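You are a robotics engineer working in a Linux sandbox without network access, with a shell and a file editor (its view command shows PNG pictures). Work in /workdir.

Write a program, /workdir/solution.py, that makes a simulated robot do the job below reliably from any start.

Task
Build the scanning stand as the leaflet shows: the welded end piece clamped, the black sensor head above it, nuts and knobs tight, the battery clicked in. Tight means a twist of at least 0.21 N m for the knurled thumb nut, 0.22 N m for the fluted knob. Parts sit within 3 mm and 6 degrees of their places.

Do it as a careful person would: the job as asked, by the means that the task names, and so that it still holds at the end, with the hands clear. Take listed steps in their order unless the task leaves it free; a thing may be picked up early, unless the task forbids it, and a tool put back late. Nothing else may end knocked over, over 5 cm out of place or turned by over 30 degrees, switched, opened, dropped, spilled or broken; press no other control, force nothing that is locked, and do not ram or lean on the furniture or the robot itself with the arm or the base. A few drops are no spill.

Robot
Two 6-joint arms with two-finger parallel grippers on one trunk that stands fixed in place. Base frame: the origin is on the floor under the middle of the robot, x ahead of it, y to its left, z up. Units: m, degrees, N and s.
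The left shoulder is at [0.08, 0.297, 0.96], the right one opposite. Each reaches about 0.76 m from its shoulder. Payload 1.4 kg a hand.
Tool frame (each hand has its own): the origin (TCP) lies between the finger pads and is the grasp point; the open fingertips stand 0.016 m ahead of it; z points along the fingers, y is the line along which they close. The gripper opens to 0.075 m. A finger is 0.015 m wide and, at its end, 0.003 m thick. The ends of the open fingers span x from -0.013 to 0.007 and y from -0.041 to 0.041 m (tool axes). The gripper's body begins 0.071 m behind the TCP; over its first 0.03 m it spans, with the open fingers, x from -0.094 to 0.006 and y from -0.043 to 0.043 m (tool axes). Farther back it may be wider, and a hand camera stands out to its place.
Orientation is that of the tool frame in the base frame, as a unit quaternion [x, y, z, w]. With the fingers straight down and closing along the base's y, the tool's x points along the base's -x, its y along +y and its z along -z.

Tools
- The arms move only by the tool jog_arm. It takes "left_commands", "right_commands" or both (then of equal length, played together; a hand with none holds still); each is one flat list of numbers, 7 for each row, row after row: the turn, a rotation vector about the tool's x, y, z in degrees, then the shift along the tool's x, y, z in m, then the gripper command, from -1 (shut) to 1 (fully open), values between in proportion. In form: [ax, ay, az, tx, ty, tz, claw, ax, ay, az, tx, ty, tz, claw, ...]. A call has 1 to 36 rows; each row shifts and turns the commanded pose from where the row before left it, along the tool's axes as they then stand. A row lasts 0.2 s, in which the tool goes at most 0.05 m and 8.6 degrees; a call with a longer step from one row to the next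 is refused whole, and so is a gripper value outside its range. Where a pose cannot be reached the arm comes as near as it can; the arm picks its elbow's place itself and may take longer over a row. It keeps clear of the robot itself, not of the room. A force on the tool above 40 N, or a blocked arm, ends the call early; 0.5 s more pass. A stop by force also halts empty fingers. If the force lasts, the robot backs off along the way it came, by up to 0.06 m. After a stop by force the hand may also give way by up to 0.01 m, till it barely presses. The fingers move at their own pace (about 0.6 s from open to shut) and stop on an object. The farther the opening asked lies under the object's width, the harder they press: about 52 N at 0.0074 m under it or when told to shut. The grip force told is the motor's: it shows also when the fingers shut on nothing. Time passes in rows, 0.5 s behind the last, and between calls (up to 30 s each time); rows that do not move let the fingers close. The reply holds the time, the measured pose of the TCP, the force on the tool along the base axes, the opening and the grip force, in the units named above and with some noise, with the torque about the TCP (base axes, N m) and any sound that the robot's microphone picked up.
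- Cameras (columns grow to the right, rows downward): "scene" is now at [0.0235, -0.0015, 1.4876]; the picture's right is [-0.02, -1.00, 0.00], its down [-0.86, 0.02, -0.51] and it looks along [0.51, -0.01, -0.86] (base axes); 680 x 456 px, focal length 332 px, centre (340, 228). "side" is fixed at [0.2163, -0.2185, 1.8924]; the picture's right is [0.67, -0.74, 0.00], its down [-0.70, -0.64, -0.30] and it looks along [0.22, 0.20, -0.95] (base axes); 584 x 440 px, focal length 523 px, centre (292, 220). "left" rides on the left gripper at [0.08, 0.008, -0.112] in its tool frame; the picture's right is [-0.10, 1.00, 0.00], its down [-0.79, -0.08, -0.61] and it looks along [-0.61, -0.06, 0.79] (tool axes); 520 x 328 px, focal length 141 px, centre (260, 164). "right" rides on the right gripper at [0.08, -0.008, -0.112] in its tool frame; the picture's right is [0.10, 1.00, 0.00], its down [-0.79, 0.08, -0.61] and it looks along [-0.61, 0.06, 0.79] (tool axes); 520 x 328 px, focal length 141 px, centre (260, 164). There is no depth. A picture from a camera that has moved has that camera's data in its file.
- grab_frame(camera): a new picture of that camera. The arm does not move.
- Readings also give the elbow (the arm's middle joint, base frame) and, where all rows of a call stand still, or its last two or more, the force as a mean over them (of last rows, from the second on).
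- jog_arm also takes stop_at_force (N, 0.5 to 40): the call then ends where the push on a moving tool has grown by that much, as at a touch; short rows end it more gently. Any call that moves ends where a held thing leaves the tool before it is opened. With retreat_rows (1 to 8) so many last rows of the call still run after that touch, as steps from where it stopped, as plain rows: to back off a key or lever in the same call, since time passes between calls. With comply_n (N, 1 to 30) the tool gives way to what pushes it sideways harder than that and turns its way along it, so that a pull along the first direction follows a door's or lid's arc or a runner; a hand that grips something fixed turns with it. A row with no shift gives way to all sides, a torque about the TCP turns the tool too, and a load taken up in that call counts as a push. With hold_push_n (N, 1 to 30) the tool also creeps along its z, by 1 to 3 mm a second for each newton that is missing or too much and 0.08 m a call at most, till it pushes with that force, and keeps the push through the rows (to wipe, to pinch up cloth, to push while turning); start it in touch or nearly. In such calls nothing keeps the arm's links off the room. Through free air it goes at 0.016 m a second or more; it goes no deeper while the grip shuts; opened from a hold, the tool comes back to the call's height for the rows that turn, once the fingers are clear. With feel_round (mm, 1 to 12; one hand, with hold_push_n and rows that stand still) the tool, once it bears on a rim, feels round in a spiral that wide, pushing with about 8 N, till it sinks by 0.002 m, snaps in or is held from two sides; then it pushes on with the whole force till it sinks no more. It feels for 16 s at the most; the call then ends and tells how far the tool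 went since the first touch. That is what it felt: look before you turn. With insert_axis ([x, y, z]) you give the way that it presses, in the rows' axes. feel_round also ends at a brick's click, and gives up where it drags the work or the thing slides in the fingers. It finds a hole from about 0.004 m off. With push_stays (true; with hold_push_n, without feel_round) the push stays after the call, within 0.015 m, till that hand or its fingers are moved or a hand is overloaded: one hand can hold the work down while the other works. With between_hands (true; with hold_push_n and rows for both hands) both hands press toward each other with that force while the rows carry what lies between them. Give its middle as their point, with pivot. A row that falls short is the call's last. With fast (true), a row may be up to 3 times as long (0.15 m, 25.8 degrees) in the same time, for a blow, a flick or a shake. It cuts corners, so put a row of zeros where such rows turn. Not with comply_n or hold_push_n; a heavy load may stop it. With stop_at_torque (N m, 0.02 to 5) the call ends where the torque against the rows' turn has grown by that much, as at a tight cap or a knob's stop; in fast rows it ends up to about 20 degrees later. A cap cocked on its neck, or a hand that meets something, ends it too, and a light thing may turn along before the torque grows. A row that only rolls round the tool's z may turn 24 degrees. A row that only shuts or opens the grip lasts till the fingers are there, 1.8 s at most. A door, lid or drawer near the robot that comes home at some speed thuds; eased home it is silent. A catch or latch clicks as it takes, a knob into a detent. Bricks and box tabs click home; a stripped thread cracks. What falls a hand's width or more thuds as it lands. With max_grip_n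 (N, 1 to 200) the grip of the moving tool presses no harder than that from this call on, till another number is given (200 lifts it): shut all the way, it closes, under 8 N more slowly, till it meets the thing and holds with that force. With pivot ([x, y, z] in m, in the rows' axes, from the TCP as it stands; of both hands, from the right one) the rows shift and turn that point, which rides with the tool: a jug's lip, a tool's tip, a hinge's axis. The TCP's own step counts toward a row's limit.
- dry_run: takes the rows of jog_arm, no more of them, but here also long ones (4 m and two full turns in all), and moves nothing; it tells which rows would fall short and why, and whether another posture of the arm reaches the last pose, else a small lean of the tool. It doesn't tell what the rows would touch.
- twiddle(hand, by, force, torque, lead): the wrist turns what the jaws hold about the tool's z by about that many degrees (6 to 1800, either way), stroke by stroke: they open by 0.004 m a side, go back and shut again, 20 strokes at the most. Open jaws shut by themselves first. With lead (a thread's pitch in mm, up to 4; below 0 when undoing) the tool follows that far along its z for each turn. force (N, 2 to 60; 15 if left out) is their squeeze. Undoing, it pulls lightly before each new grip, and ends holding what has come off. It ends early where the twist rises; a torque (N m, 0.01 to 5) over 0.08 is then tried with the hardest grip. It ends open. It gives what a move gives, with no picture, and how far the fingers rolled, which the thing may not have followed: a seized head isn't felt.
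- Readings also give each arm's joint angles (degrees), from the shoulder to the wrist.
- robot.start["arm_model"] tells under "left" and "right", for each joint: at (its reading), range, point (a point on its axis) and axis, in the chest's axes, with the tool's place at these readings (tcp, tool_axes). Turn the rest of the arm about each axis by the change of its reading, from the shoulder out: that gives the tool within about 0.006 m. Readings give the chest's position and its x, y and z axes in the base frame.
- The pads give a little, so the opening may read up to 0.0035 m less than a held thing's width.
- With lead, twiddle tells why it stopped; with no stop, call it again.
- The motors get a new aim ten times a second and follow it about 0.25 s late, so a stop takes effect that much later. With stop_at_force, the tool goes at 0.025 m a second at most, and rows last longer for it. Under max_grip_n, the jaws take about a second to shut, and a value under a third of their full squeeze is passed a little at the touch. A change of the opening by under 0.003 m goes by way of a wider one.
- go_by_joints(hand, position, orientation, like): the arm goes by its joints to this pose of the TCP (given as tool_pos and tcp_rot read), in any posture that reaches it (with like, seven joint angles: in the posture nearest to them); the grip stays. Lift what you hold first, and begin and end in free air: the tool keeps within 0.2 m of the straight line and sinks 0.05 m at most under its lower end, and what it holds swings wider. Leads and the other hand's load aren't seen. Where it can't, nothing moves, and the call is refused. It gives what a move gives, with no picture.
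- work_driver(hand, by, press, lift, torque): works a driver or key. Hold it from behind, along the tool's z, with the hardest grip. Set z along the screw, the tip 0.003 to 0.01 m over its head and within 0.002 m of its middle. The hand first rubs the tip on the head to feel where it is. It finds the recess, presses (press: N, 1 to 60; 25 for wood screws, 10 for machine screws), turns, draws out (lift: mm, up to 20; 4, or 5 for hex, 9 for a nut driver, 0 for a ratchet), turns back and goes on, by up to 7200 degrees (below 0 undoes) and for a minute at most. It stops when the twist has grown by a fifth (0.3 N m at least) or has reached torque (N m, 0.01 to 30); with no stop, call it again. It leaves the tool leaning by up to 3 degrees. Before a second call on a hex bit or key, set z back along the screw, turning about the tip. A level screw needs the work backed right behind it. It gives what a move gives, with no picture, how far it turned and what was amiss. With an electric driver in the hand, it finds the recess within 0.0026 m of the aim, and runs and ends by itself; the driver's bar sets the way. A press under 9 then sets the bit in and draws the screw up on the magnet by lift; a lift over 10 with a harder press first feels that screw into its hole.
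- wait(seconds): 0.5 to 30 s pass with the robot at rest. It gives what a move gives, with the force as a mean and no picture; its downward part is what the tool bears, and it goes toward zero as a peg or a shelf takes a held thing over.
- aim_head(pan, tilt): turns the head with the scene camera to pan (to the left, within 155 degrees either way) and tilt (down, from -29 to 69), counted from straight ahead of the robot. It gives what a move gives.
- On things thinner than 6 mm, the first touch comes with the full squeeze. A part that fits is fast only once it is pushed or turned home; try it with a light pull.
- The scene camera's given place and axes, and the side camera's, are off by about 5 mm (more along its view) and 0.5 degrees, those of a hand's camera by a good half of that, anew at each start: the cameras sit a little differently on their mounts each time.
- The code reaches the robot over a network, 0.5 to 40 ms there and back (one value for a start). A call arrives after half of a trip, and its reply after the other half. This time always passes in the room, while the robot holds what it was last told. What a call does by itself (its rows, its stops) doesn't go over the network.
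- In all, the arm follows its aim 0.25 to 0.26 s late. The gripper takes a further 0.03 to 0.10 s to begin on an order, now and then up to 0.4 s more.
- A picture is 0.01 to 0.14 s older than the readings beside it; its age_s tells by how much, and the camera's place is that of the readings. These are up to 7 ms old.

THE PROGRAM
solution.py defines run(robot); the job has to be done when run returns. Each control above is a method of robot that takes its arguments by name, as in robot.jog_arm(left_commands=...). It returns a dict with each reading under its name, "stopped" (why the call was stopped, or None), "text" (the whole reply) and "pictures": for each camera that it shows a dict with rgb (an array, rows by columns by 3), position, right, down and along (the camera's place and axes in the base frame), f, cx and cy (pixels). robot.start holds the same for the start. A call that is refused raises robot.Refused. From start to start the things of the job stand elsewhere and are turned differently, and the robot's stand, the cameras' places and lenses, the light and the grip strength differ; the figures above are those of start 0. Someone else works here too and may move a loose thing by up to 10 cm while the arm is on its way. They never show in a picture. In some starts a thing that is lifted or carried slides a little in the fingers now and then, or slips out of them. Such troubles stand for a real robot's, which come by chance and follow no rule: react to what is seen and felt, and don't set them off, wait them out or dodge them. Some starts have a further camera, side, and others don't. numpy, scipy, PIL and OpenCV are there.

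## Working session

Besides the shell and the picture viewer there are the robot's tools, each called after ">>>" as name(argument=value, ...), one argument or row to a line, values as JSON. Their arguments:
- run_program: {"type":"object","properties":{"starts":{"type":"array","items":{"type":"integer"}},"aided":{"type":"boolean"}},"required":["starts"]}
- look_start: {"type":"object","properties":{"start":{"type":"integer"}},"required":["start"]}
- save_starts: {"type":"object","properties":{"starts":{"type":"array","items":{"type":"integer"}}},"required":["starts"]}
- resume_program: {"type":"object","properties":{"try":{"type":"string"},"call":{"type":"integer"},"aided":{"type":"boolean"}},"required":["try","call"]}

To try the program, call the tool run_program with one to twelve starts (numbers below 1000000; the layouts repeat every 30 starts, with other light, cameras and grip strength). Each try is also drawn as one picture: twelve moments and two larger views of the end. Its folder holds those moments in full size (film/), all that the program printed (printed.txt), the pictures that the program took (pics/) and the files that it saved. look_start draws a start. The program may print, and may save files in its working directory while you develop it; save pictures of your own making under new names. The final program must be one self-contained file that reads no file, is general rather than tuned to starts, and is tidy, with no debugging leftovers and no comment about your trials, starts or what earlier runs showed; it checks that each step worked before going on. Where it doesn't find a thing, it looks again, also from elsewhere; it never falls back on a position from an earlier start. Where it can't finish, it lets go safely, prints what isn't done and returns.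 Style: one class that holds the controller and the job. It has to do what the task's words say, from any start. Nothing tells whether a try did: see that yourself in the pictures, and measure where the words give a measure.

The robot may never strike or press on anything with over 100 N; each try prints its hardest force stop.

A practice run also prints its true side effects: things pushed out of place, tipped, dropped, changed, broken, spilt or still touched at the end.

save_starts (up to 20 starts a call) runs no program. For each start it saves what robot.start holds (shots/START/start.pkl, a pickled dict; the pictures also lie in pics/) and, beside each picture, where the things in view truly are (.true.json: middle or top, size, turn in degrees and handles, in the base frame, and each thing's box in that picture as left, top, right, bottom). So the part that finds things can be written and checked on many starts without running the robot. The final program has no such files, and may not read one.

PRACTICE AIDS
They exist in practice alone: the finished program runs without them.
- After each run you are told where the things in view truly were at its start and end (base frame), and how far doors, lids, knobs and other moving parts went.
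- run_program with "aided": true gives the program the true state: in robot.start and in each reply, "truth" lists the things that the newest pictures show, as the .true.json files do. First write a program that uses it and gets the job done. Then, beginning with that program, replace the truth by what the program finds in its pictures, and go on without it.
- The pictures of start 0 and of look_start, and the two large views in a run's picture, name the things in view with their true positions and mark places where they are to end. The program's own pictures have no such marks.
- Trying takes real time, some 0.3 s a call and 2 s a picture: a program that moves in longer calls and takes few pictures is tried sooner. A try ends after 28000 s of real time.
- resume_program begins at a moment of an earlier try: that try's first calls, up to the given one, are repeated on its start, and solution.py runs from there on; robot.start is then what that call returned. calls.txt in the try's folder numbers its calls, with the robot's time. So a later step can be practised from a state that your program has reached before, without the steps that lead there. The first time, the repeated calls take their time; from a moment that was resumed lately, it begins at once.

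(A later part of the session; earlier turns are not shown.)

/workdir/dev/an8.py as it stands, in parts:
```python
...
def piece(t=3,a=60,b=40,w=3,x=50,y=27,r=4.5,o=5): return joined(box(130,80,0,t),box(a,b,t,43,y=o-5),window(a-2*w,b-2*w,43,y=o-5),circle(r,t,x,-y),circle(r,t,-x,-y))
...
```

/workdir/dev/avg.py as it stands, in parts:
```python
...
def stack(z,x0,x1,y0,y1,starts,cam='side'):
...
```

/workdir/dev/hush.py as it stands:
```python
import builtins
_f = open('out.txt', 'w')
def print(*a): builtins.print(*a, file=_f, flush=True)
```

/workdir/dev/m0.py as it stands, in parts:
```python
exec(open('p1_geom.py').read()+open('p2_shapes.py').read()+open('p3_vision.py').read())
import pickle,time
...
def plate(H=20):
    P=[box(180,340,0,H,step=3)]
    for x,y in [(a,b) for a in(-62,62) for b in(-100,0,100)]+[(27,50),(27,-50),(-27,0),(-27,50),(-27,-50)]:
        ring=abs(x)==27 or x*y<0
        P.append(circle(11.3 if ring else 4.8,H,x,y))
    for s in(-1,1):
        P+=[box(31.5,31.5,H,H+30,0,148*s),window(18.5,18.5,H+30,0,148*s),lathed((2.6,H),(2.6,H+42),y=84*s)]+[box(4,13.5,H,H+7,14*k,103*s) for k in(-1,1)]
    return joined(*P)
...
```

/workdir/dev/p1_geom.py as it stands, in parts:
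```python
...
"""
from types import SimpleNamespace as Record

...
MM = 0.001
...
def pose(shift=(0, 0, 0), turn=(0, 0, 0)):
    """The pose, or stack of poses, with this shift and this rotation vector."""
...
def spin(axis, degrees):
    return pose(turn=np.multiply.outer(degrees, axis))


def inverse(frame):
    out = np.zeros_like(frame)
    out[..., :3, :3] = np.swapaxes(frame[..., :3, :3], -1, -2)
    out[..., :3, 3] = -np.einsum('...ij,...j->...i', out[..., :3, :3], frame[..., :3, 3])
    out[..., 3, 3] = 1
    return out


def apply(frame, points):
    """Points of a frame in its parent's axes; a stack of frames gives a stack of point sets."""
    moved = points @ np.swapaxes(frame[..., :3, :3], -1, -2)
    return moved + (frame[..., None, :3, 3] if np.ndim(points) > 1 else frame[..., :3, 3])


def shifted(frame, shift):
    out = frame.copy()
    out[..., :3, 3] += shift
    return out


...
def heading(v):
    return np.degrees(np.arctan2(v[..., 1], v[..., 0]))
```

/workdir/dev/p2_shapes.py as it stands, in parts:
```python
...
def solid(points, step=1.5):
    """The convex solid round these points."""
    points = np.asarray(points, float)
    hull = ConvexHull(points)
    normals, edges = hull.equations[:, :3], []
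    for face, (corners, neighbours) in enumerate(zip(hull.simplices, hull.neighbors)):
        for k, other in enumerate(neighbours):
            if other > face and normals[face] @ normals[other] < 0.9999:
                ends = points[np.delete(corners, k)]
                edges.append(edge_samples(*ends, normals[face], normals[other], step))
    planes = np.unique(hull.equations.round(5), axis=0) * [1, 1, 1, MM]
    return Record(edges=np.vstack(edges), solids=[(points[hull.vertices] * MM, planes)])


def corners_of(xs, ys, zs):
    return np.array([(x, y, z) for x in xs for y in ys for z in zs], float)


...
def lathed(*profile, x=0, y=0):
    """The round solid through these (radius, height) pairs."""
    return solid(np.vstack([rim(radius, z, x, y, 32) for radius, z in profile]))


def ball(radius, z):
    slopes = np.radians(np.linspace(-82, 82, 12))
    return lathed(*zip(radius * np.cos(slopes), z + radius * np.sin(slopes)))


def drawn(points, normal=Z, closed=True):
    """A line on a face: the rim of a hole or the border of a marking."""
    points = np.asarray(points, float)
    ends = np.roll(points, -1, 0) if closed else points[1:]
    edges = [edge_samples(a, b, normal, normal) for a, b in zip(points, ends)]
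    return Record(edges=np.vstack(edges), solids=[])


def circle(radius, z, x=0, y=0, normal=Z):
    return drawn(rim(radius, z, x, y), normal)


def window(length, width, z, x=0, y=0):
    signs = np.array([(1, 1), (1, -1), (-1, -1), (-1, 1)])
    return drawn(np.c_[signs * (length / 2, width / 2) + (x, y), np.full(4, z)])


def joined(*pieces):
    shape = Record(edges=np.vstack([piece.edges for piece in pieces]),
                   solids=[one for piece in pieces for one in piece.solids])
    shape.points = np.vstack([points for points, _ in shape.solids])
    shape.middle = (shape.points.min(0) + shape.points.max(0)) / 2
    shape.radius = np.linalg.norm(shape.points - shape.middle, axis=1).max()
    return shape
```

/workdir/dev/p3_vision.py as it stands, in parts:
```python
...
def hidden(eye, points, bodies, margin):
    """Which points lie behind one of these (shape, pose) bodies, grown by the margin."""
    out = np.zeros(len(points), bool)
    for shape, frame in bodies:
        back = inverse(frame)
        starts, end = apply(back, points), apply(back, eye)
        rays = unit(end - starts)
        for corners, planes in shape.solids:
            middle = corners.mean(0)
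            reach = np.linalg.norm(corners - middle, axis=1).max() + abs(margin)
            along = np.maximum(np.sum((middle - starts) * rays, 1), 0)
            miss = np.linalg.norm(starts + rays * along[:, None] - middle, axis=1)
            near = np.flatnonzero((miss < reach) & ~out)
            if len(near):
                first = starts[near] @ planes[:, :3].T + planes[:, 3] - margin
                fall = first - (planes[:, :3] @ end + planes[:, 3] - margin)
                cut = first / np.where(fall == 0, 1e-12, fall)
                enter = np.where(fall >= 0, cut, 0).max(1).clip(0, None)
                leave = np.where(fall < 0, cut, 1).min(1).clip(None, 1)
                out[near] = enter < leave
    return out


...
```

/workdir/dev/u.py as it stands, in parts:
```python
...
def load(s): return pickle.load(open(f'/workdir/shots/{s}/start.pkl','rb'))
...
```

```bash
cd /workdir/dev && python3 - <<'E'
s=open('p2_shapes.py').read()
i=s.index('def joined')
s=s[:i]+'''def painted(colour, *pieces):
    shape = joined(*pieces)
    for one in shape.solids:
        one.colour = colour
    return shape


def joined(*pieces):
    shape = Record(edges=np.vstack([piece.edges for piece in pieces]),
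                   solids=[one for piece in pieces for one in piece.solids])
    shape.points = np.vstack([one.corners for one in shape.solids] or [shape.edges[:, :3]])
    shape.middle = (shape.points.min(0) + shape.points.max(0)) / 2
    shape.radius = np.linalg.norm(shape.points - shape.middle, axis=1).max()
    return shape


'''
s=s.replace('''    return Record(edges=np.vstack(edges), solids=[(points[hull.vertices] * MM, planes)])
''','''    corners = points[hull.vertices] * MM
    one = Record(corners=corners, planes=planes, colour=None, half=np.ptp(corners, axis=0) / 2,
                 middle=(corners.min(0) + corners.max(0)) / 2, round=len(corners) > 30)
    return Record(edges=np.vstack(edges), solids=[one])
''')
open('p2_shapes.py','w').write(s)
s=open('p3_vision.py').read()
s=s.replace('''        for corners, planes in shape.solids:
            middle = corners.mean(0)
            reach = np.linalg.norm(corners - middle, axis=1).max() + abs(margin)
''','''        for one in shape.solids:
            middle, planes, reach = one.middle, one.planes, np.linalg.norm(one.half) + abs(margin)
''')
open('p3_vision.py','w').write(s)
E
python3 - <<'E'
import sys; sys.path.insert(0,'/workdir/dev')
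import pickle,u
L=pickle.load(open('/workdir/runs/008_start3/log.pkl','rb'))
l=L[5]; print({k:v for k,v in l['pic'].items() if k!='rgb'}); print(l['rd']['right_tool_pos'],l['rd']['right_tcp_rot']); print(l['truth'][:2] if isinstance(l['truth'],list) else l['truth'])
E
head -c 1500 o7.txt; tail -5 ../runs/008_start3/calls.txt | cut -c1-200
```

```text
{'position': array([ 0.3428, -0.0179,  0.9981]), 'right': array([-0.4749,  0.7261,  0.4973]), 'down': array([ 0.6269, -0.1175,  0.7702]), 'along': array([ 0.6177,  0.6774, -0.3994]), 'f': 141.2, 'cx': 260.0, 'cy': 164.0, 'age_s': 0.131}
[0.4255, 0.0763, 0.9395] [-0.171, 0.929, 0.307, 0.112]
[{'name': 'rest button', 'centre': [0.628, 0.139, 0.754], 'size': [0.02, 0.02, 0.028], 'yaw': 79.0, 'tilt': 180, 'foot_top_z': [0.74, 0.768]}, {'name': 'rest button', 'centre': [0.281, 0.209, 0.754], 'size': [0.02, 0.02, 0.028], 'yaw': -120.0, 'tilt': 0, 'foot_top_z': [0.74, 0.768]}]
left [80.08360035088337, 7.8629469994212045, -110.89436311218589] [-28.445338641552258, -31.36551597132336, 91.76728583341219] [-0.6091897414379149, -0.059658604644885836, 0.7907756935519346]
right [80.10764931080828, -7.783325812663671, -111.74803466427205] [-30.54795030825527, -27.7448520770334, 81.12536661744372] [-0.6092407460266299, 0.059048485468154034, 0.79078223809681]
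[-2.95 -0.13 -0.61  0.03 -0.00 -0.02] [ 2.40  1.85  2.80  0.15  0.04  0.11] 0.7645122077384646
{'t0': 2.0, 't1': 6.0, 't2': 17.25, 't3': 22.75, 'b0': 7.75, 'b1': 24.25, 'b2': 34.44, 'tip': 15.44}
[-0.36 -0.17 -0.19  0.05  0.14 -0.02] [ 2.63  1.94  2.96  0.12  0.06  0.07] 0.9539955279394936
{'t0': 2.19, 't1': 6.0, 't2': 15.94, 't3': 22.94, 'b0': 9.81, 'b1': 23.88, 'b2': 35.0, 'tip': 14.5}
[ 0.04 -0.16  0.09  0.05  0.06 -0.02] [ 2.63  1.94  2.99  0.13  0.09  0.07] 0.9707667313529381
{'t0': 2.57, 't1': 5.92, 't2': 15.94, 't3': 22.87, 'b0': 10.11, 'b1': 23.95, 'b2': 34.92, 'tip': 13.9}
[ 0.00 -0.16  0.08  0.05 -0.02 -0.02] [ 2.62  1.95  2.99  0.13  0.08  0.07] 0.9679259145444159
{'t0': 2.57, 't1': 5.92, 't2': 16.02, 't3': 22.95, 'b0': 10.11, 'b1': 24.02, 'b2': 35.22, 'tip': 14.2}
91 162.7 s grab_frame
92 164.2 s jog_arm
93 164.2 s grab_frame
94 166.1 s jog_arm
95 166.1 s grab_frame
```

```bash
cd /workdir/dev && cat > p4_parts.py <<'E'
# ------------------------------------------------------------------- kit
# The bench's axes have their origin on the table top under the middle of the base plate.

DECK = 20
SIDES = (1, -1)
BLACK_RINGS = [(27, -50), (27, 50), (-27, 0)]
YELLOW_RINGS = [(-27, -50), (-27, 50)]
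WHITE_RINGS = [(62, -100), (-62, 100)]
SPARE_HOLES = [(62, 0), (-62, 0), (62, 100), (-62, -100)]

PLATE = joined(
    box(180, 340, 0, DECK, step=3),
    *[circle(11.3, DECK, *at) for at in BLACK_RINGS + YELLOW_RINGS + WHITE_RINGS],
    *[circle(4.9, DECK, *at) for at in SPARE_HOLES],
    *[painted('black', box(31.5, 31.5, DECK, 50, y=148 * s), window(18.7, 18.7, 50, y=148 * s),
              box(4, 13.5, DECK, 27, 14, 103 * s), box(4, 13.5, DECK, 27, -14, 103 * s))
      for s in SIDES],
    *[lathed((3, DECK), (3, 61), y=84 * s) for s in SIDES])
RACKS = joined(
    box(88, 184, 0, 20, -121, 311, step=3),
    box(96, 12, 0, 17, 7, 372.5), box(96, 12, 0, 17, 7, 393.5),
    box(40, 104, 0, 4, 113, 318), box(28, 28, 4, 30, 113, 286), box(28, 28, 4, 30, 113, 350),
    *[box(70, 12, 0, 14, -156, 90 * s) for s in SIDES])


def grips(height, width, ways=(0,), x=0, cost=0.0, tilts=range(-45, 56, 9)):
    """Grips on a part at this height: the hand leans by each tilt toward each of the ways."""
    return [Record(width=width * MM, cost=cost,
                   tool=pose((x * MM, 0, height * MM), way * Z) @ spin(Y, 180 - tilt) @ pose(-PAD))
            for way in ways for tilt in tilts]


def kind(shape, folds, seats, grips, rests=(0,)):
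    """A sort of part: it looks alike so many times in a turn, and rests tipped by these angles."""
    tipped = spin(Y, np.array(rests))
    return Record(shape=shape, twins=spin(Z, np.arange(folds) * 360 / folds), round=folds == ROUND,
                  grips=grips, rests=shifted(tipped, -apply(tipped, shape.points).min(1) * Z),
                  seats=[pose(np.array(seat[:3]) * MM, seat[3] * Z) for seat in seats])


PAD = np.array([-1, 0, 8]) * MM
ROUND = 24
STEM = lathed((4.7, 0), (4.7, 14))
BOTH_WAYS, ACROSS = (0, 180), (90, 270)

# The parts in the leaflet's order.
KINDS = {
    'rest button': kind(
        joined(STEM, painted('black', lathed((10, 14), (10, 28)))),
        ROUND, [(*at, 6, 0) for at in BLACK_RINGS], grips(25, 20) + grips(27, 20, cost=0.3)),
    'locating pin': kind(
        painted('brass', STEM, lathed((8, 14), (8, 28)), lathed((4, 28), (4, 34.5), (2.5, 41))),
        ROUND, [(*at, 6, 0) for at in YELLOW_RINGS], grips(25, 16) + grips(27, 16, cost=0.3)),
    'welded end piece': kind(
        painted('olive', box(130, 80, 0, 2.8), box(60, 40, 2.8, 43), window(56, 36, 43),
                circle(4.3, 2.8, 50, -27), circle(4.3, 2.8, -50, -27)),
        1, [(0, 0, 34, -90)], grips(26, 40, BOTH_WAYS) + grips(26, 60, ACROSS, cost=0.5)),
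    'strap clamp': kind(
        painted('red', box(10, 22, 0, 16.8, x=-22), circle(4.5, 27, -3),
                solid(np.r_[corners_of((-27, 16), (-11, 11), (16.8, 27)),
                            corners_of((27,), (-8.9, 8.9), (16.8, 22.5))])),
        1, [(0, -81, DECK, 90), (0, 81, DECK, -90)], grips(23, 22, BOTH_WAYS, x=-3), (21, 0)),
    'knurled thumb nut': kind(
        painted('brass', lathed((13.7, 0), (13.7, 16)), circle(4, 16)),
        ROUND, [(0, -84, 47, 0), (0, 84, 47, 0)], grips(11, 27) + grips(13, 27, cost=0.3)),
    'reference target': kind(
        joined(STEM, lathed((4.2, 26), (4.2, 34)),
               painted('white', lathed((7.5, 14), (7.5, 26)), ball(12, 44))),
        ROUND, [(*at, 6, 0) for at in WHITE_RINGS], grips(42, 24)),
    'square post': kind(
        joined(box(18, 18, 0, 152), lathed((3.8, 152), (3.8, 173))),
        4, [(0, -148, DECK, 0), (0, 148, DECK, 0)], grips(135, 18) + grips(100, 18)),
    'sensor bridge': kind(
        painted('blue', box(324, 56, 0, 10, step=3), circle(18, 10),
                *[joined(box(5, 40, 10, 16, 43 * s), circle(4.4, 10, 148 * s)) for s in SIDES]),
        2, [(0, 0, 172, 90)], grips(4, 56) + grips(11, 56, cost=1)),
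    'fluted knob': kind(
        painted('black', lathed((8, 0), (8, 7)), lathed((17, 7), (17, 18), (11, 20.5), (3, 22))),
        ROUND, [(0, -148, 182, 0), (0, 148, 182, 0)], grips(12, 34) + grips(14, 34, cost=0.3)),
    'black sensor head': kind(
        joined(lathed((15.5, 0), (15.5, 15.5)), box(80, 50, 15.5, 21),
               painted('black', box(79, 49, 21, 73), box(50, 38, 73, 81), window(44, 32, 81))),
        2, [(0, 0, 166.5, 90)], grips(55, 50)),
    'battery': kind(
        painted('orange', box(42, 30, 0, 28)),
        2, [(0, 0, 239.5, 90)], grips(21, 30) + grips(21, 42, (90,))),
}


E
cat > p5_arm.py <<'E'
# ------------------------------------------------------------------- arms

AXES = (Z, Y, Y, Y, X, Z)
LINKS = pose([(0.02, 0, 0), (0, 0, 0.264), (0.245, 0, 0.06), (0, 0, -0.074), (0, 0, 0),
              (-0.044, 0, -0.1663)])
MASSES = [(1, 1.47, (0, 0, 0.13)), (2, 0.98, (0.12, 0, 0.055)), (3, 0.47, (0.055, 0, -0.055)),
          (4, 0.4, (0, 0, 0)), (5, 0.6, (0, 0, -0.055))]
STRAIGHT = -76.24
LOWEST = np.array([-140, -80, STRAIGHT + 5, -174, -82, -110])
HIGHEST = np.array([140, 112, 80, -7, 82, 110])
FINGERS_DOWN = spin(Y, 180)

# How far each joint trails its command through friction, and the play of its gear.
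DRAG = np.array([0.25, 0.8, 0.7, 0.4, 0.35, 0.4])
GEAR_PLAY = np.array([0.18, 0.1, 0.1, 0.3, 0.1, 0.1])

# What the readings may be off by, at one sigma. The first three rows are small motions of the
# camera on the hand, of the arm's foot and of the hand; the others are errors of the six joints.
MOUNT, FOOT, WANDER, OFFSET, GIVE, PLAY, SAG = range(7)
DOUBT = np.array([[3 * MM] * 3 + [0.25] * 3,
                  [10 * MM] * 3 + [1.0] * 3,
                  [0.7 * MM, 0.7 * MM, 1 * MM] + [0.25] * 3,
                  [1, 1.5, 1.5, 3, 2, 4],
                  [0.01, 0.1, 0.1, 0.3, 0.3, 0.01],
                  [0.15, 0.05, 0.05, 0.1, 0.1, 0.1],
                  [0.01, 0.05, 0.05, 0.3, 0.15, 0.01]])


def small_motion(six):
    return pose(six[..., :3], six[..., 3:])


def chain(joints):
    """The poses of the six links and of the tool, in the axes of the arm's foot."""
    frames, frame = [], np.eye(4)
    for k in range(6):
        frames.append(frame @ spin(AXES[k], joints[..., k]))
        frame = frames[-1] @ LINKS[k]
    return frames + [frame @ FINGERS_DOWN]


def joints_for(tool):
    """The joint angles for a tool pose in the foot's axes; out of reach the arm is straight."""
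    wrist = apply(tool, np.array([-0.044, 0, -0.1663]))
    swing = heading(wrist)
    hand = (spin(Z, -swing) @ tool @ FINGERS_DOWN)[..., :3, :3]
    pitch = np.arctan2(hand[..., 0, 2], hand[..., 2, 2])
    out = np.hypot(wrist[..., 0], wrist[..., 1]) - 0.02 + 0.074 * np.sin(pitch)
    up = wrist[..., 2] + 0.074 * np.cos(pitch)
    upper, fore = 0.264, np.hypot(0.245, 0.06)
    bend = np.arccos(np.clip((out ** 2 + up ** 2 - upper ** 2 - fore ** 2) / (2 * upper * fore),
                             -1, 1))
    shoulder = np.arctan2(out, up) - np.arctan2(fore * np.sin(bend), upper + fore * np.cos(bend))
    elbow = bend + np.radians(STRAIGHT)
    rest = [shoulder, elbow, pitch - shoulder - elbow, -np.arcsin(hand[..., 1, 2].clip(-1, 1)),
            np.arctan2(hand[..., 1, 0], hand[..., 1, 1])]
    return np.stack([swing, *np.degrees(rest)], -1)


def weight_torques(joints):
    frames, torques = chain(joints), np.zeros_like(joints)
    for link, mass, centre in MASSES:
        at = apply(frames[link], np.array(centre, float))
        for k in range(link + 1):
            moment = np.cross(at - frames[k][..., :3, 3], -9.81 * mass * Z)
            torques[..., k] += np.sum(moment * (frames[k][..., :3, :3] @ AXES[k]), -1)
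    return torques


def joint_errors(errors, joints, sides):
    """By how much the joints truly stand off their readings, on these sides of their play."""
    load = weight_torques(joints)
    return (errors[..., OFFSET, :] + errors[..., GIVE, :] * load - errors[..., PLAY, :] * sides
            + errors[..., SAG, :] * np.tanh(load / 0.03))


def true_tool(arm, errors):
    """Where the tool truly is on the bench, given these errors of the readings."""
    joints = arm.joints + joint_errors(errors, arm.joints, arm.sides)
    return (small_motion(errors[..., FOOT, :]) @ arm.foot @ chain(joints)[-1]
            @ small_motion(errors[..., WANDER, :]))


def true_foot(arm):
    return small_motion(arm.errors[FOOT]) @ arm.foot


def posture(arm, tools):
    """The true joint angles that put the tool at these poses on the bench."""
    wander = small_motion(arm.errors[WANDER])
    return joints_for(inverse(true_foot(arm)) @ tools @ inverse(wander))


def leeway(joints):
    """How far the joint nearest to its limit is from it."""
    return np.minimum(joints - LOWEST, HIGHEST - joints).min(-1)


# A finger from its tip to its root: z, the least x and the thickness.
FINGER = np.array([(16, -5, 2.5), (10, -10, 3.2), (-8, -23, 6), (-34, -48, 16), (-50, -68, 23),
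                   (-71, -94, 23)])


def finger_outline(gap):
    half = gap / 2 / MM
    line = [(6.5, half + 22.95, -50), (6.5, half + 16, -34), (6.5, half + 5.9, -8),
            (6.5, half + 2.57, 14.2), (6.5, half, 14.2), (-10.1, half, 10), (-24, half, -10),
            (-35.2, half, -28)]
    facing = np.array([0.6, 0, -0.8])
    return joined(*[drawn(np.array(line) * (1, s, 1), facing, closed=False) for s in SIDES])


@cache
def hand_shape(gap_mm):
    pieces = [solid(corners_of((-94, 8), (-50, 50), (-105, -68)), 50),
              lathed((34, -105), (34, -200), x=-44)]
    for s in SIDES:
        for section in (FINGER[:3], FINGER[2:]):
            pieces.append(solid(np.vstack([
                corners_of((x, 6.5), (s * gap_mm / 2, s * (gap_mm / 2 + thick)), (z,))
                for z, x, thick in section]), 50))
    return joined(*pieces)


@cache
def hand_balls(side, gap_mm):
    """Balls, as rows of place and radius in the tool's axes, that cover the hand and camera."""
    balls = [(x, y, -88, 23) for x in (-77, -44, -11) for y in (-33, 0, 33)]
    balls += [(-44, 0, z, 40) for z in (-125, -155, -185)] + [(84, 8 * side, -117, 21)]
    balls += [(x, 4 * side, -120, 11) for x in (5, 22, 39, 56)]
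    for z in (14, 9, 3, -4, -12, -22, -33, -45, -58):
        least, thick = (np.interp(-z, -FINGER[:, 0], FINGER[:, k]) for k in (1, 2))
        radius = thick / 2 + np.interp(-z, (-14, 20), (0.6, 3))
        count = int((6.5 - least - thick) / (1.6 * radius + 1)) + 2
        balls += [(x, s * (gap_mm + thick) / 2, z, radius) for s in SIDES
                  for x in np.linspace(least + thick / 2, 6.5 - thick / 2, count)]
    return np.array(balls) * MM


LINK_BALLS = {2: np.array([(x, 0, 60, 42) for x in (50, 100, 150, 200, 245)]) * MM,
              3: np.array([(45, 0, -25, 42), (45, 0, -74, 45), (0, 0, -74, 42)]) * MM}
LINK_SHAPES = {1: box(90, 100, -50, 310, step=99), 2: box(330, 90, -45, 100, x=120, step=99),
               3: box(130, 90, -115, 40, x=25, step=99), 6: box(100, 36, -134, -100, 52, step=99)}


def room(centres, radii, bodies, enough=0.03):
    """For each set of balls, the least distance to these bodies, capped at enough."""
    points = centres.reshape(-1, 3)
    radii = np.broadcast_to(radii, centres.shape[:-1]).ravel()
    free = np.full(len(points), enough)
    for shape, frame in bodies:
        corners = apply(frame, shape.points)
        near = np.arange(len(points))
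        for k in (2, 1, 0):
            at, margin = points[near, k], radii[near] + enough
            near = near[(at > corners[:, k].min() - margin) & (at < corners[:, k].max() + margin)]
        local = apply(inverse(frame), points[near])
        for one in shape.solids if len(near) else ():
            off = local - one.middle
            over = np.abs(off) - one.half
            if one.round:
                over = np.c_[np.hypot(off[:, 0], off[:, 1]) - one.half[0], over[:, 2]]
            distance = np.linalg.norm(over.clip(0, None), axis=1) + over.max(1).clip(None, 0)
            free[near] = np.minimum(free[near], distance - radii[near])
    return free.reshape(centres.shape[:-1]).min(-1)


E
sed -i 's/^from types import/from functools import cache\nfrom types import/' p1_geom.py
```

```text
(no output)
```

```bash
cd /workdir/dev && cat > e5.py <<'E'
np.set_printoptions(precision=2,suppress=True,linewidth=200,floatmode='fixed',sign=' ')
def run(robot):
    stand=pose((.06,.3,.96)); S=Record(aim=None,claw=-1.)
    def rd(r): return pose(r['left_tool_pos'],Rotation.from_quat(r['left_tcp_rot']).as_rotvec(degrees=True))
    def show(tag,r):
        T=rd(r); print(tag,'t%.1f'%r['t'],'aim',(S.aim[:3,3]-P0[:3,3])*1e3,'rd',(T[:3,3]-P0[:3,3])*1e3,'dq',joints_for(inverse(stand)@S.aim)-joints_for(inverse(stand)@T),'F',r['left_wrist_force'],r['stopped'] or '')
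    def jog(tag,d,n=1,still=0,**k):
        rel=S.aim[:3,:3].T@np.array(d)*MM/n; S.aim=shifted(S.aim,np.array(d)*MM)
        r=robot.jog_arm(left_commands=[0,0,0,*map(float,rel),S.claw]*n+[0,0,0,0,0,0,S.claw]*still,**k); show(tag,r); return r
    def go(T):
        r=robot.go_by_joints(hand='left',position=T[:3,3].tolist(),orientation=Rotation.from_matrix(T[:3,:3]).as_quat().tolist()); S.aim=T; show('go',r); return r
    P0=pose((.55,.3,.99))@spin(Y,150)
    print(go(P0)['text'][:300]); go(P0); jog('still',(0,0,0),3)
    P0=pose((.44,.3,.83))@spin(Y,160); go(shifted(P0,.05*Z)); jog('down',(0,0,-50),5)
    for w in(.5,1,2,4,8): show('wait',robot.wait(seconds=w))
    for ax in(Y,X,Z):
        for s in(1,-1):
            for i in range(6): jog('step',ax*s*(1.2 if ax is Y else 2))
    for w in(1,4): show('wait',robot.wait(seconds=w))
    go(P0); go(shifted(P0,.002*Y)); go(P0)
    r=jog('touch',(0,0,-100),20,stop_at_force=6); print(r['text'])
    jog('still',(0,0,0),3); jog('up',(0,0,30),3); jog('down',(0,0,-20),3)
    r=jog('push',(0,0,0),15,hold_push_n=8,insert_axis=(S.aim[:3,:3].T@-Z).tolist()); print(r['text'])
    jog('still',(0,0,0),3); jog('up',(0,0,30),3); jog('down',(0,0,-20),3)
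    go(P0); jog('down',(0,0,-60),6)
    for i in range(10): jog('press',(0,0,-4),1,2)
    jog('up',(0,0,60),6)
E
cat hush.py p1_geom.py p2_shapes.py p5_arm.py e5.py | sed 's/^# ---.* arms/SIDES=(1,-1)/' > ../solution.py
```

```text
(no output)
```

>>> run_program(
  starts=[1],
  aided=true,
)

```text
start 1: the program ran to its end; ended at 88 s after 72 calls; force stops 0; side effects: none; picture: runs/009_start1/film.png
truly, at the start (base frame, m): rest button middle [0.265, 0.123, 0.754], turned -148.0 degrees; rest button middle [0.358, 0.453, 0.754], turned 86.0 degrees; rest button middle [0.462, 0.491, 0.754], turned -93.0 degrees; locating pin middle [0.399, 0.476, 0.761], turned 137.0 degrees; locating pin middle [0.324, 0.186, 0.761], turned 11.0 degrees; reference target middle [0.518, 0.325, 0.768], turned -163.0 degrees; reference target middle [0.52, 0.227, 0.768], turned 118.0 degrees; welded end piece middle [0.366, -0.265, 0.761], turned 62.0 degrees; strap clamp middle [0.277, 0.414, 0.746], turned 101.0 degrees; strap clamp middle [0.492, 0.395, 0.754], turned 77.0 degrees; square post middle [0.595, 0.35, 0.83], turned -90.0 degrees; square post middle [0.595, 0.286, 0.83], turned -90.0 degrees; sensor bridge middle [0.326, 0.0, 0.762], turned -90.0 degrees; black sensor head middle [0.505, -0.295, 0.78], turned 130.0 degrees; knurled thumb nut middle [0.284, 0.212, 0.748], turned 173.0 degrees; knurled thumb nut middle [0.428, 0.412, 0.748], turned -81.0 degrees
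truly, at the end (base frame, m): rest button middle [0.265, 0.123, 0.754], turned -148.0 degrees; rest button middle [0.358, 0.453, 0.754], turned 86.0 degrees; rest button middle [0.462, 0.491, 0.754], turned -93.0 degrees; locating pin middle [0.399, 0.476, 0.761], turned 137.0 degrees; locating pin middle [0.324, 0.186, 0.761], turned 11.0 degrees; reference target middle [0.518, 0.325, 0.768], turned -163.0 degrees; reference target middle [0.52, 0.227, 0.768], turned 118.0 degrees; welded end piece middle [0.366, -0.265, 0.761], turned 62.0 degrees; strap clamp middle [0.277, 0.414, 0.746], turned 101.0 degrees; strap clamp middle [0.492, 0.395, 0.754], turned 77.0 degrees; square post middle [0.595, 0.35, 0.83], turned -90.0 degrees; square post middle [0.595, 0.286, 0.83], turned -90.0 degrees; sensor bridge middle [0.326, 0.0, 0.762], turned -90.0 degrees; black sensor head middle [0.505, -0.295, 0.78], turned 130.0 degrees; knurled thumb nut middle [0.284, 0.212, 0.748], turned 173.0 degrees; knurled thumb nut middle [0.428, 0.412, 0.748], turned -81.0 degrees
```

```bash
cd /workdir && cat $(ls -d runs/*|tail -1)/out.txt | sed 's/  */ /g'
```

```text
go t1.1 aim [ 0.00 0.00 0.00] rd [-2.60 0.50 4.10] dq [-0.11 1.00 -0.73 0.11 0.02 -0.49] F [-9.8, -1.1, -4.2] 
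t: 1.1
left_tool_pos: [0.5474, 0.3005, 0.9941]
left_tcp_rot: [-0.005, 0.965, -0.001, 0.262]
left_wrist_force: [-9.8, -1.1, -4.2]
left_moment: [0.01, -0.04, 0.11]
left_finger_gap: 0.075
left_gripper_force: 0.1
left_joint angles: [-0.1, 30.5, 0.0, 65.0, 54.1, 90.0, 0.5]
left_elbow: [0.2139, 0.3001, 1.
go t1.8 aim [ 0.00 0.00 0.00] rd [-1.90 1.50 3.20] dq [-0.19 0.84 -0.70 0.23 -0.11 -0.61] F [-5.6, -0.1, -3.3] 
still t3.4 aim [ 0.00 0.00 0.00] rd [-0.30 1.30 3.30] dq [-0.17 0.40 0.02 -0.03 -0.04 -0.30] F [-3.2, 0.5, -0.7] 
go t4.5 aim [ 0.00 0.00 50.00] rd [ 0.40 0.60 48.30] dq [-0.11 -0.65 0.56 -0.46 -0.02 -0.24] F [6.4, 0.3, 0.0] 
down t6.0 aim [ 0.00 0.00 0.00] rd [ 2.70 1.10 7.20] dq [-0.13 0.82 0.56 -0.64 -0.13 -0.19] F [1.5, -0.4, 2.1] 
wait t7.0 aim [ 0.00 0.00 0.00] rd [ 2.70 1.10 7.20] dq [-0.13 0.82 0.56 -0.64 -0.13 -0.19] F [-0.2, 0.4, 1.5] 
wait t8.6 aim [ 0.00 0.00 0.00] rd [ 2.60 1.10 7.10] dq [-0.13 0.75 0.66 -0.78 -0.13 -0.19] F [-0.4, 0.0, 2.5] 
wait t11.1 aim [ 0.00 0.00 0.00] rd [ 2.40 1.50 6.90] dq [-0.19 0.76 0.58 -0.72 -0.11 -0.14] F [-0.2, -0.3, 2.3] 
wait t15.6 aim [ 0.00 0.00 0.00] rd [ 2.10 1.40 6.60] dq [-0.18 0.79 0.47 -0.63 -0.11 -0.15] F [-0.3, -1.0, 1.2] 
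wait t24.1 aim [ 0.00 0.00 0.00] rd [ 2.00 1.70 6.00] dq [-0.23 0.66 0.52 -0.67 -0.09 -0.11] F [-1.1, -1.1, 1.6] 
step t24.8 aim [ 0.00 1.20 0.00] rd [ 2.20 2.60 5.40] dq [-0.23 0.55 0.52 -0.56 0.02 -0.12] F [-0.3, -0.3, 1.5] 
step t25.5 aim [ 0.00 2.40 0.00] rd [ 2.00 2.90 5.40] dq [-0.04 0.59 0.46 -0.54 -0.16 -0.28] F [1.0, -0.8, 1.8] 
step t26.2 aim [ 0.00 3.60 0.00] rd [ 1.70 3.90 5.30] dq [ 0.00 0.64 0.37 -0.49 -0.13 -0.10] F [0.1, -0.2, 2.0] 
step t26.9 aim [ 0.00 4.80 0.00] rd [ 1.60 3.90 5.20] dq [ 0.19 0.65 0.32 -0.46 -0.19 -0.27] F [0.2, -0.8, 1.4] 
step t27.6 aim [ 0.00 6.00 0.00] rd [ 1.80 5.00 5.30] dq [ 0.26 0.62 0.39 -0.50 -0.33 -0.32] F [-0.5, -0.4, 1.6] 
step t28.4 aim [ 0.00 7.20 0.00] rd [ 1.60 6.10 5.20] dq [ 0.28 0.57 0.46 -0.63 -0.34 -0.33] F [-0.4, -1.4, 2.7] 
step t29.1 aim [ 0.00 6.00 0.00] rd [ 1.60 6.00 5.20] dq [ 0.10 0.57 0.46 -0.63 -0.28 -0.17] F [-1.3, -0.2, 1.6] 
step t29.8 aim [ 0.00 4.80 0.00] rd [ 1.60 5.60 5.10] dq [-0.02 0.55 0.46 -0.61 -0.23 -0.05] F [-0.4, -0.2, 0.8] 
step t30.5 aim [ 0.00 3.60 0.00] rd [ 2.10 4.90 4.40] dq [-0.09 0.46 0.39 -0.34 -0.17 0.24] F [0.0, 0.3, 0.9] 
step t31.2 aim [ 0.00 2.40 0.00] rd [ 1.90 4.50 4.20] dq [-0.22 0.40 0.45 -0.45 -0.13 0.36] F [1.0, 1.3, 1.7] 
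step t31.9 aim [ 0.00 1.20 0.00] rd [ 1.40 3.80 4.10] dq [-0.30 0.48 0.30 -0.39 -0.10 0.43] F [1.5, 0.4, 1.5] 
step t32.7 aim [ 0.00 0.00 0.00] rd [ 1.30 3.50 4.20] dq [-0.49 0.51 0.29 -0.40 0.08 0.59] F [0.6, 0.8, 2.4] 
step t33.4 aim [ 2.00 0.00 0.00] rd [ 1.50 2.30 3.70] dq [-0.30 0.71 -0.13 -0.30 0.03 0.53] F [-0.4, -0.5, 2.0] 
step t34.1 aim [ 4.00 0.00 0.00] rd [ 0.60 2.20 1.30] dq [-0.29 0.73 -0.73 -0.08 0.00 0.40] F [-5.8, 0.2, 0.1] 
step t34.8 aim [ 6.00 0.00 0.00] rd [ 3.70 2.20 1.70] dq [-0.28 0.74 -0.69 0.12 0.02 0.51] F [-7.0, -0.3, -0.6] 
step t35.5 aim [ 8.00 0.00 0.00] rd [ 6.60 2.10 1.00] dq [-0.26 0.57 -0.65 0.36 0.02 0.49] F [-7.0, 0.5, -1.5] 
step t36.2 aim [ 10.00 0.00 0.00] rd [ 8.90 2.20 1.20] dq [-0.28 0.62 -0.69 0.47 0.02 0.51] F [-3.2, 0.0, 1.4] 
step t37.0 aim [ 12.00 0.00 0.00] rd [ 11.90 1.60 2.10] dq [-0.18 0.77 -0.75 0.72 -0.01 0.42] F [-3.5, 0.5, 0.6] 
step t37.7 aim [ 10.00 0.00 0.00] rd [ 11.90 1.50 2.20] dq [-0.17 0.40 -0.17 0.50 -0.01 0.40] F [-0.8, 1.4, 0.1] 
step t38.4 aim [ 8.00 0.00 0.00] rd [ 11.80 1.40 2.30] dq [-0.15 0.06 0.37 0.30 -0.02 0.39] F [1.3, 0.8, -0.1] 
step t39.1 aim [ 6.00 0.00 0.00] rd [ 8.00 1.70 -0.50] dq [-0.25 -0.33 0.33 0.14 0.13 0.46] F [0.1, 0.7, 1.2] 
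step t39.8 aim [ 4.00 0.00 0.00] rd [ 3.70 1.50 -3.20] dq [-0.17 -0.70 0.30 -0.15 -0.02 0.41] F [3.6, 0.7, 0.2] 
step t40.5 aim [ 2.00 0.00 0.00] rd [ 0.40 1.60 -4.70] dq [-0.19 -0.87 0.21 -0.23 -0.01 0.42] F [3.6, -0.1, -0.5] 
step t41.2 aim [ 0.00 0.00 0.00] rd [-2.00 1.60 -4.90] dq [-0.19 -0.90 0.22 -0.32 -0.01 0.42] F [6.0, 0.9, -0.7] 
step t42.0 aim [ 0.00 0.00 2.00] rd [-1.80 1.50 -4.30] dq [-0.22 -1.02 -0.01 0.13 0.13 0.55] F [2.9, -0.3, -0.5] 
step t42.7 aim [ 0.00 0.00 4.00] rd [-1.20 1.80 -2.40] dq [-0.22 -0.97 -0.14 0.45 -0.02 0.34] F [1.5, 0.5, -1.9] 
step t43.4 aim [ 0.00 0.00 6.00] rd [-0.40 2.30 -0.10] dq [-0.30 -0.83 -0.34 0.86 0.03 0.53] F [1.8, 0.0, -3.3] 
step t44.1 aim [ 0.00 0.00 8.00] rd [-1.80 1.60 1.30] dq [-0.19 -0.80 -0.49 0.74 -0.01 0.42] F [0.3, -0.1, -1.2] 
step t44.8 aim [ 0.00 0.00 10.00] rd [-2.40 1.10 2.40] dq [-0.11 -0.78 -0.76 0.99 -0.04 0.35] F [0.3, -0.2, -1.7] 
step t45.5 aim [ 0.00 0.00 12.00] rd [-4.10 1.20 3.20] dq [-0.18 -0.82 -0.95 0.88 0.10 0.40] F [1.6, -0.7, -3.2] 
step t46.2 aim [ 0.00 0.00 10.00] rd [-4.10 1.10 3.00] dq [-0.16 -0.63 -0.75 0.50 0.09 0.38] F [0.4, 1.0, -1.5] 
step t47.0 aim [ 0.00 0.00 8.00] rd [-4.00 1.10 3.00] dq [-0.16 -0.44 -0.52 0.07 0.09 0.38] F [-0.2, 0.3, -0.2] 
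step t47.7 aim [ 0.00 0.00 6.00] rd [-4.00 1.10 3.00] dq [-0.16 -0.22 -0.31 -0.36 0.09 0.38] F [0.5, 0.1, -0.8] 
step t48.4 aim [ 0.00 0.00 4.00] rd [-3.30 1.20 2.80] dq [-0.18 0.01 -0.22 -0.46 0.10 0.40] F [1.3, 0.6, -0.2] 
step t49.1 aim [ 0.00 0.00 2.00] rd [-1.10 1.50 3.20] dq [-0.23 0.21 0.05 -0.45 0.12 0.44] F [-0.6, -0.1, 1.2] 
step t49.8 aim [ 0.00 0.00 0.00] rd [ 0.30 1.60 3.20] dq [-0.19 0.41 0.21 -0.48 -0.01 0.42] F [-1.0, 0.0, 1.5] 
wait t51.3 aim [ 0.00 0.00 0.00] rd [ 0.20 1.40 3.20] dq [-0.16 0.43 0.18 -0.47 -0.02 0.39] F [0.8, 0.7, 0.4] 
wait t55.8 aim [ 0.00 0.00 0.00] rd [ 0.00 1.30 3.00] dq [-0.14 0.45 0.11 -0.41 -0.02 0.38] F [-0.1, -0.8, 0.6] 
go t56.5 aim [ 0.00 0.00 0.00] rd [ 0.00 1.30 3.00] dq [-0.14 0.45 0.11 -0.41 -0.02 0.38] F [0.4, 0.7, 1.4] 
go t57.2 aim [ 0.00 2.00 0.00] rd [ 0.00 2.30 2.80] dq [ 0.01 0.42 0.09 -0.36 -0.10 0.12] F [-1.1, 0.1, 1.2] 
go t58.0 aim [ 0.00 0.00 0.00] rd [-0.10 1.30 2.90] dq [-0.14 0.45 0.07 -0.38 -0.02 0.38] F [-0.4, 0.1, 1.8] 
touch t62.1 aim [ 0.00 0.00 -100.00] rd [ 4.00 1.50 -74.00] dq [-0.17 4.15 0.79 -4.21 -0.01 0.41] F [0.3, -0.4, -0.2] stopped in row 18 (left hand): the force on the tool changed by as much as was asked; the commanded pose now lies on the row's line, as far along as the tool got
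t: 62.1
left_tool_pos: [0.444, 0.3015, 0.756]
left_tcp_rot: [0.002, 0.984, 0.001, 0.18]
left_wrist_force: [0.3, -0.4, -0.2]
left_moment: [-0.03, 0.04, 0.01]
left_finger_gap: 0.0
left_gripper_force: 45.0
left_joint angles: [-0.2, 33.8, 0.0, 116.6, 8.9, 90.0, -0.4]
left_elbow: [0.2272, 0.301, 1.179]
right_tool_pos: [0.2683, -0.0581, 1.0032]
right_tcp_rot: [-0.003, 1.0, 0.001, 0.006]
right_wrist_force: [-0.2, 0.9, -0.6]
right_moment: [0.01, 0.02, -0.04]
right_finger_gap: 0.075
right_gripper_force: 0.0
right_joint angles: [44.0, 16.9, 0.0, 79.7, 82.8, 90.5, 43.7]
right_elbow: [0.1299, -0.233, 1.213]
left joints allow a turn about the tool's z of: [120.0, -120.0]
chest position: [-0.0001, -0.0, 0.9599]
chest axes: [[1.0, 0.0, 0.0], [0.0, 1.0, 0.0], [0.0, 0.0, 1.0]]
head pan, tilt: [5.7, 58.1]
stopped in row 18 (left hand): the force on the tool changed by as much as was asked; the commanded pose now lies on the row's line, as far along as the tool got
still t63.3 aim [ 0.00 0.00 -100.00] rd [ 4.00 1.50 -74.00] dq [-0.17 4.15 0.79 -4.21 -0.01 0.41] F [0.1, -0.4, 0.4] 
up t64.4 aim [ 0.00 0.00 -70.00] rd [ -1.20 1.40 -52.40] dq [-0.16 2.81 0.66 -3.66 -0.02 0.39] F [-0.1, 0.1, -2.7] 
down t65.5 aim [ 0.00 0.00 -90.00] rd [ 4.40 1.40 -60.10] dq [-0.16 4.69 1.00 -4.71 -0.01 0.39] F [1.4, 0.8, 1.1] 
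push t69.0 aim [ 0.00 0.00 -90.00] rd [ 7.10 1.90 -75.10] dq [-0.24 2.02 0.92 -1.74 -0.01 0.36] F [-3.4, -0.5, 11.7] 
t: 69.0
left_tool_pos: [0.4471, 0.3019, 0.7549]
left_tcp_rot: [0.001, 0.983, 0.001, 0.184]
left_wrist_force: [-3.4, -0.5, 11.7]
left_mean force: [-2.37, 0.3, 8.09]
left_moment: [0.01, 0.1, -0.01]
left_finger_gap: 0.0
left_gripper_force: 45.0
left_joint angles: [-0.2, 34.2, 0.0, 116.3, 8.3, 90.0, -0.4]
left_elbow: [0.228, 0.3007, 1.1782]
right_tool_pos: [0.2683, -0.0581, 1.0032]
right_tcp_rot: [-0.003, 1.0, 0.001, 0.006]
right_wrist_force: [-0.1, 0.8, -0.6]
right_mean force: [0.0, -0.09, -0.2]
right_moment: [-0.04, -0.01, 0.0]
right_finger_gap: 0.075
right_gripper_force: 0.0
right_joint angles: [44.0, 16.9, 0.0, 79.7, 82.8, 90.5, 43.7]
right_elbow: [0.1299, -0.233, 1.213]
left joints allow a turn about the tool's z of: [120.0, -120.0]
chest position: [-0.0003, -0.0001, 0.9599]
chest axes: [[1.0, 0.0, 0.0002], [0.0, 1.0, 0.0001], [-0.0002, -0.0001, 1.0]]
head pan, tilt: [5.7, 58.1]
still t70.1 aim [ 0.00 0.00 -90.00] rd [ 7.10 1.90 -75.10] dq [-0.24 2.02 0.92 -1.74 -0.01 0.36] F [-4.9, 0.2, 11.8] 
up t71.2 aim [ 0.00 0.00 -60.00] rd [ 2.40 1.40 -68.10] dq [-0.16 -1.49 0.00 1.77 -0.02 0.39] F [2.2, 0.5, -4.6] 
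down t72.3 aim [ 0.00 0.00 -80.00] rd [ 7.70 2.20 -74.70] dq [-0.29 0.43 0.61 0.40 0.01 0.40] F [1.1, 0.7, 2.7] 
go t73.2 aim [ 0.00 0.00 0.00] rd [-1.30 0.80 -4.60] dq [-0.06 -0.19 -0.98 1.32 -0.05 0.30] F [2.4, 1.1, -2.9] 
down t74.9 aim [ 0.00 0.00 -60.00] rd [ 2.70 0.70 -54.20] dq [-0.06 0.67 0.55 -0.83 -0.09 0.07] F [1.0, 1.2, 1.9] 
press t76.0 aim [ 0.00 0.00 -64.00] rd [ 2.60 1.00 -58.40] dq [-0.10 0.73 0.36 -0.59 -0.08 0.12] F [0.4, 0.5, 1.8] 
press t77.1 aim [ 0.00 0.00 -68.00] rd [ 3.00 1.20 -62.40] dq [-0.13 0.68 0.45 -0.63 -0.07 0.15] F [0.7, 0.3, 1.5] 
press t78.2 aim [ 0.00 0.00 -72.00] rd [ 3.30 0.80 -66.90] dq [-0.07 0.51 0.64 -0.75 -0.09 0.09] F [-0.3, -0.2, 2.9] 
press t79.4 aim [ 0.00 0.00 -76.00] rd [ 3.40 1.10 -70.40] dq [-0.12 0.65 0.53 -0.67 -0.07 0.13] F [0.8, 0.3, 1.5] 
press t80.5 aim [ 0.00 0.00 -80.00] rd [ 2.60 1.20 -74.10] dq [-0.13 0.77 0.43 -0.81 -0.07 0.15] F [0.1, 0.6, 0.8] 
press t81.6 aim [ 0.00 0.00 -84.00] rd [ 2.70 0.90 -74.80] dq [-0.09 1.37 0.40 -1.27 -0.08 0.10] F [-1.8, -0.2, 6.0] 
press t82.7 aim [ 0.00 0.00 -88.00] rd [ 2.70 1.00 -75.00] dq [-0.10 2.01 0.49 -1.99 -0.08 0.12] F [-2.6, 0.6, 9.5] 
press t83.8 aim [ 0.00 0.00 -92.00] rd [ 2.70 1.10 -75.20] dq [-0.12 2.66 0.55 -2.70 -0.07 0.13] F [-3.3, 0.3, 11.8] 
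press t84.9 aim [ 0.00 0.00 -96.00] rd [ 2.70 1.10 -75.50] dq [-0.12 3.30 0.60 -3.39 -0.07 0.13] F [-5.3, -0.2, 14.8] 
press t86.1 aim [ 0.00 0.00 -100.00] rd [ 2.70 0.80 -75.70] dq [-0.07 3.96 0.64 -4.09 -0.09 0.09] F [-5.4, 0.6, 18.3] 
up t87.8 aim [ 0.00 0.00 -40.00] rd [ -4.70 0.80 -49.40] dq [-0.07 -1.11 -0.78 1.01 -0.09 0.09] F [-1.9, 0.2, -3.1] 
```

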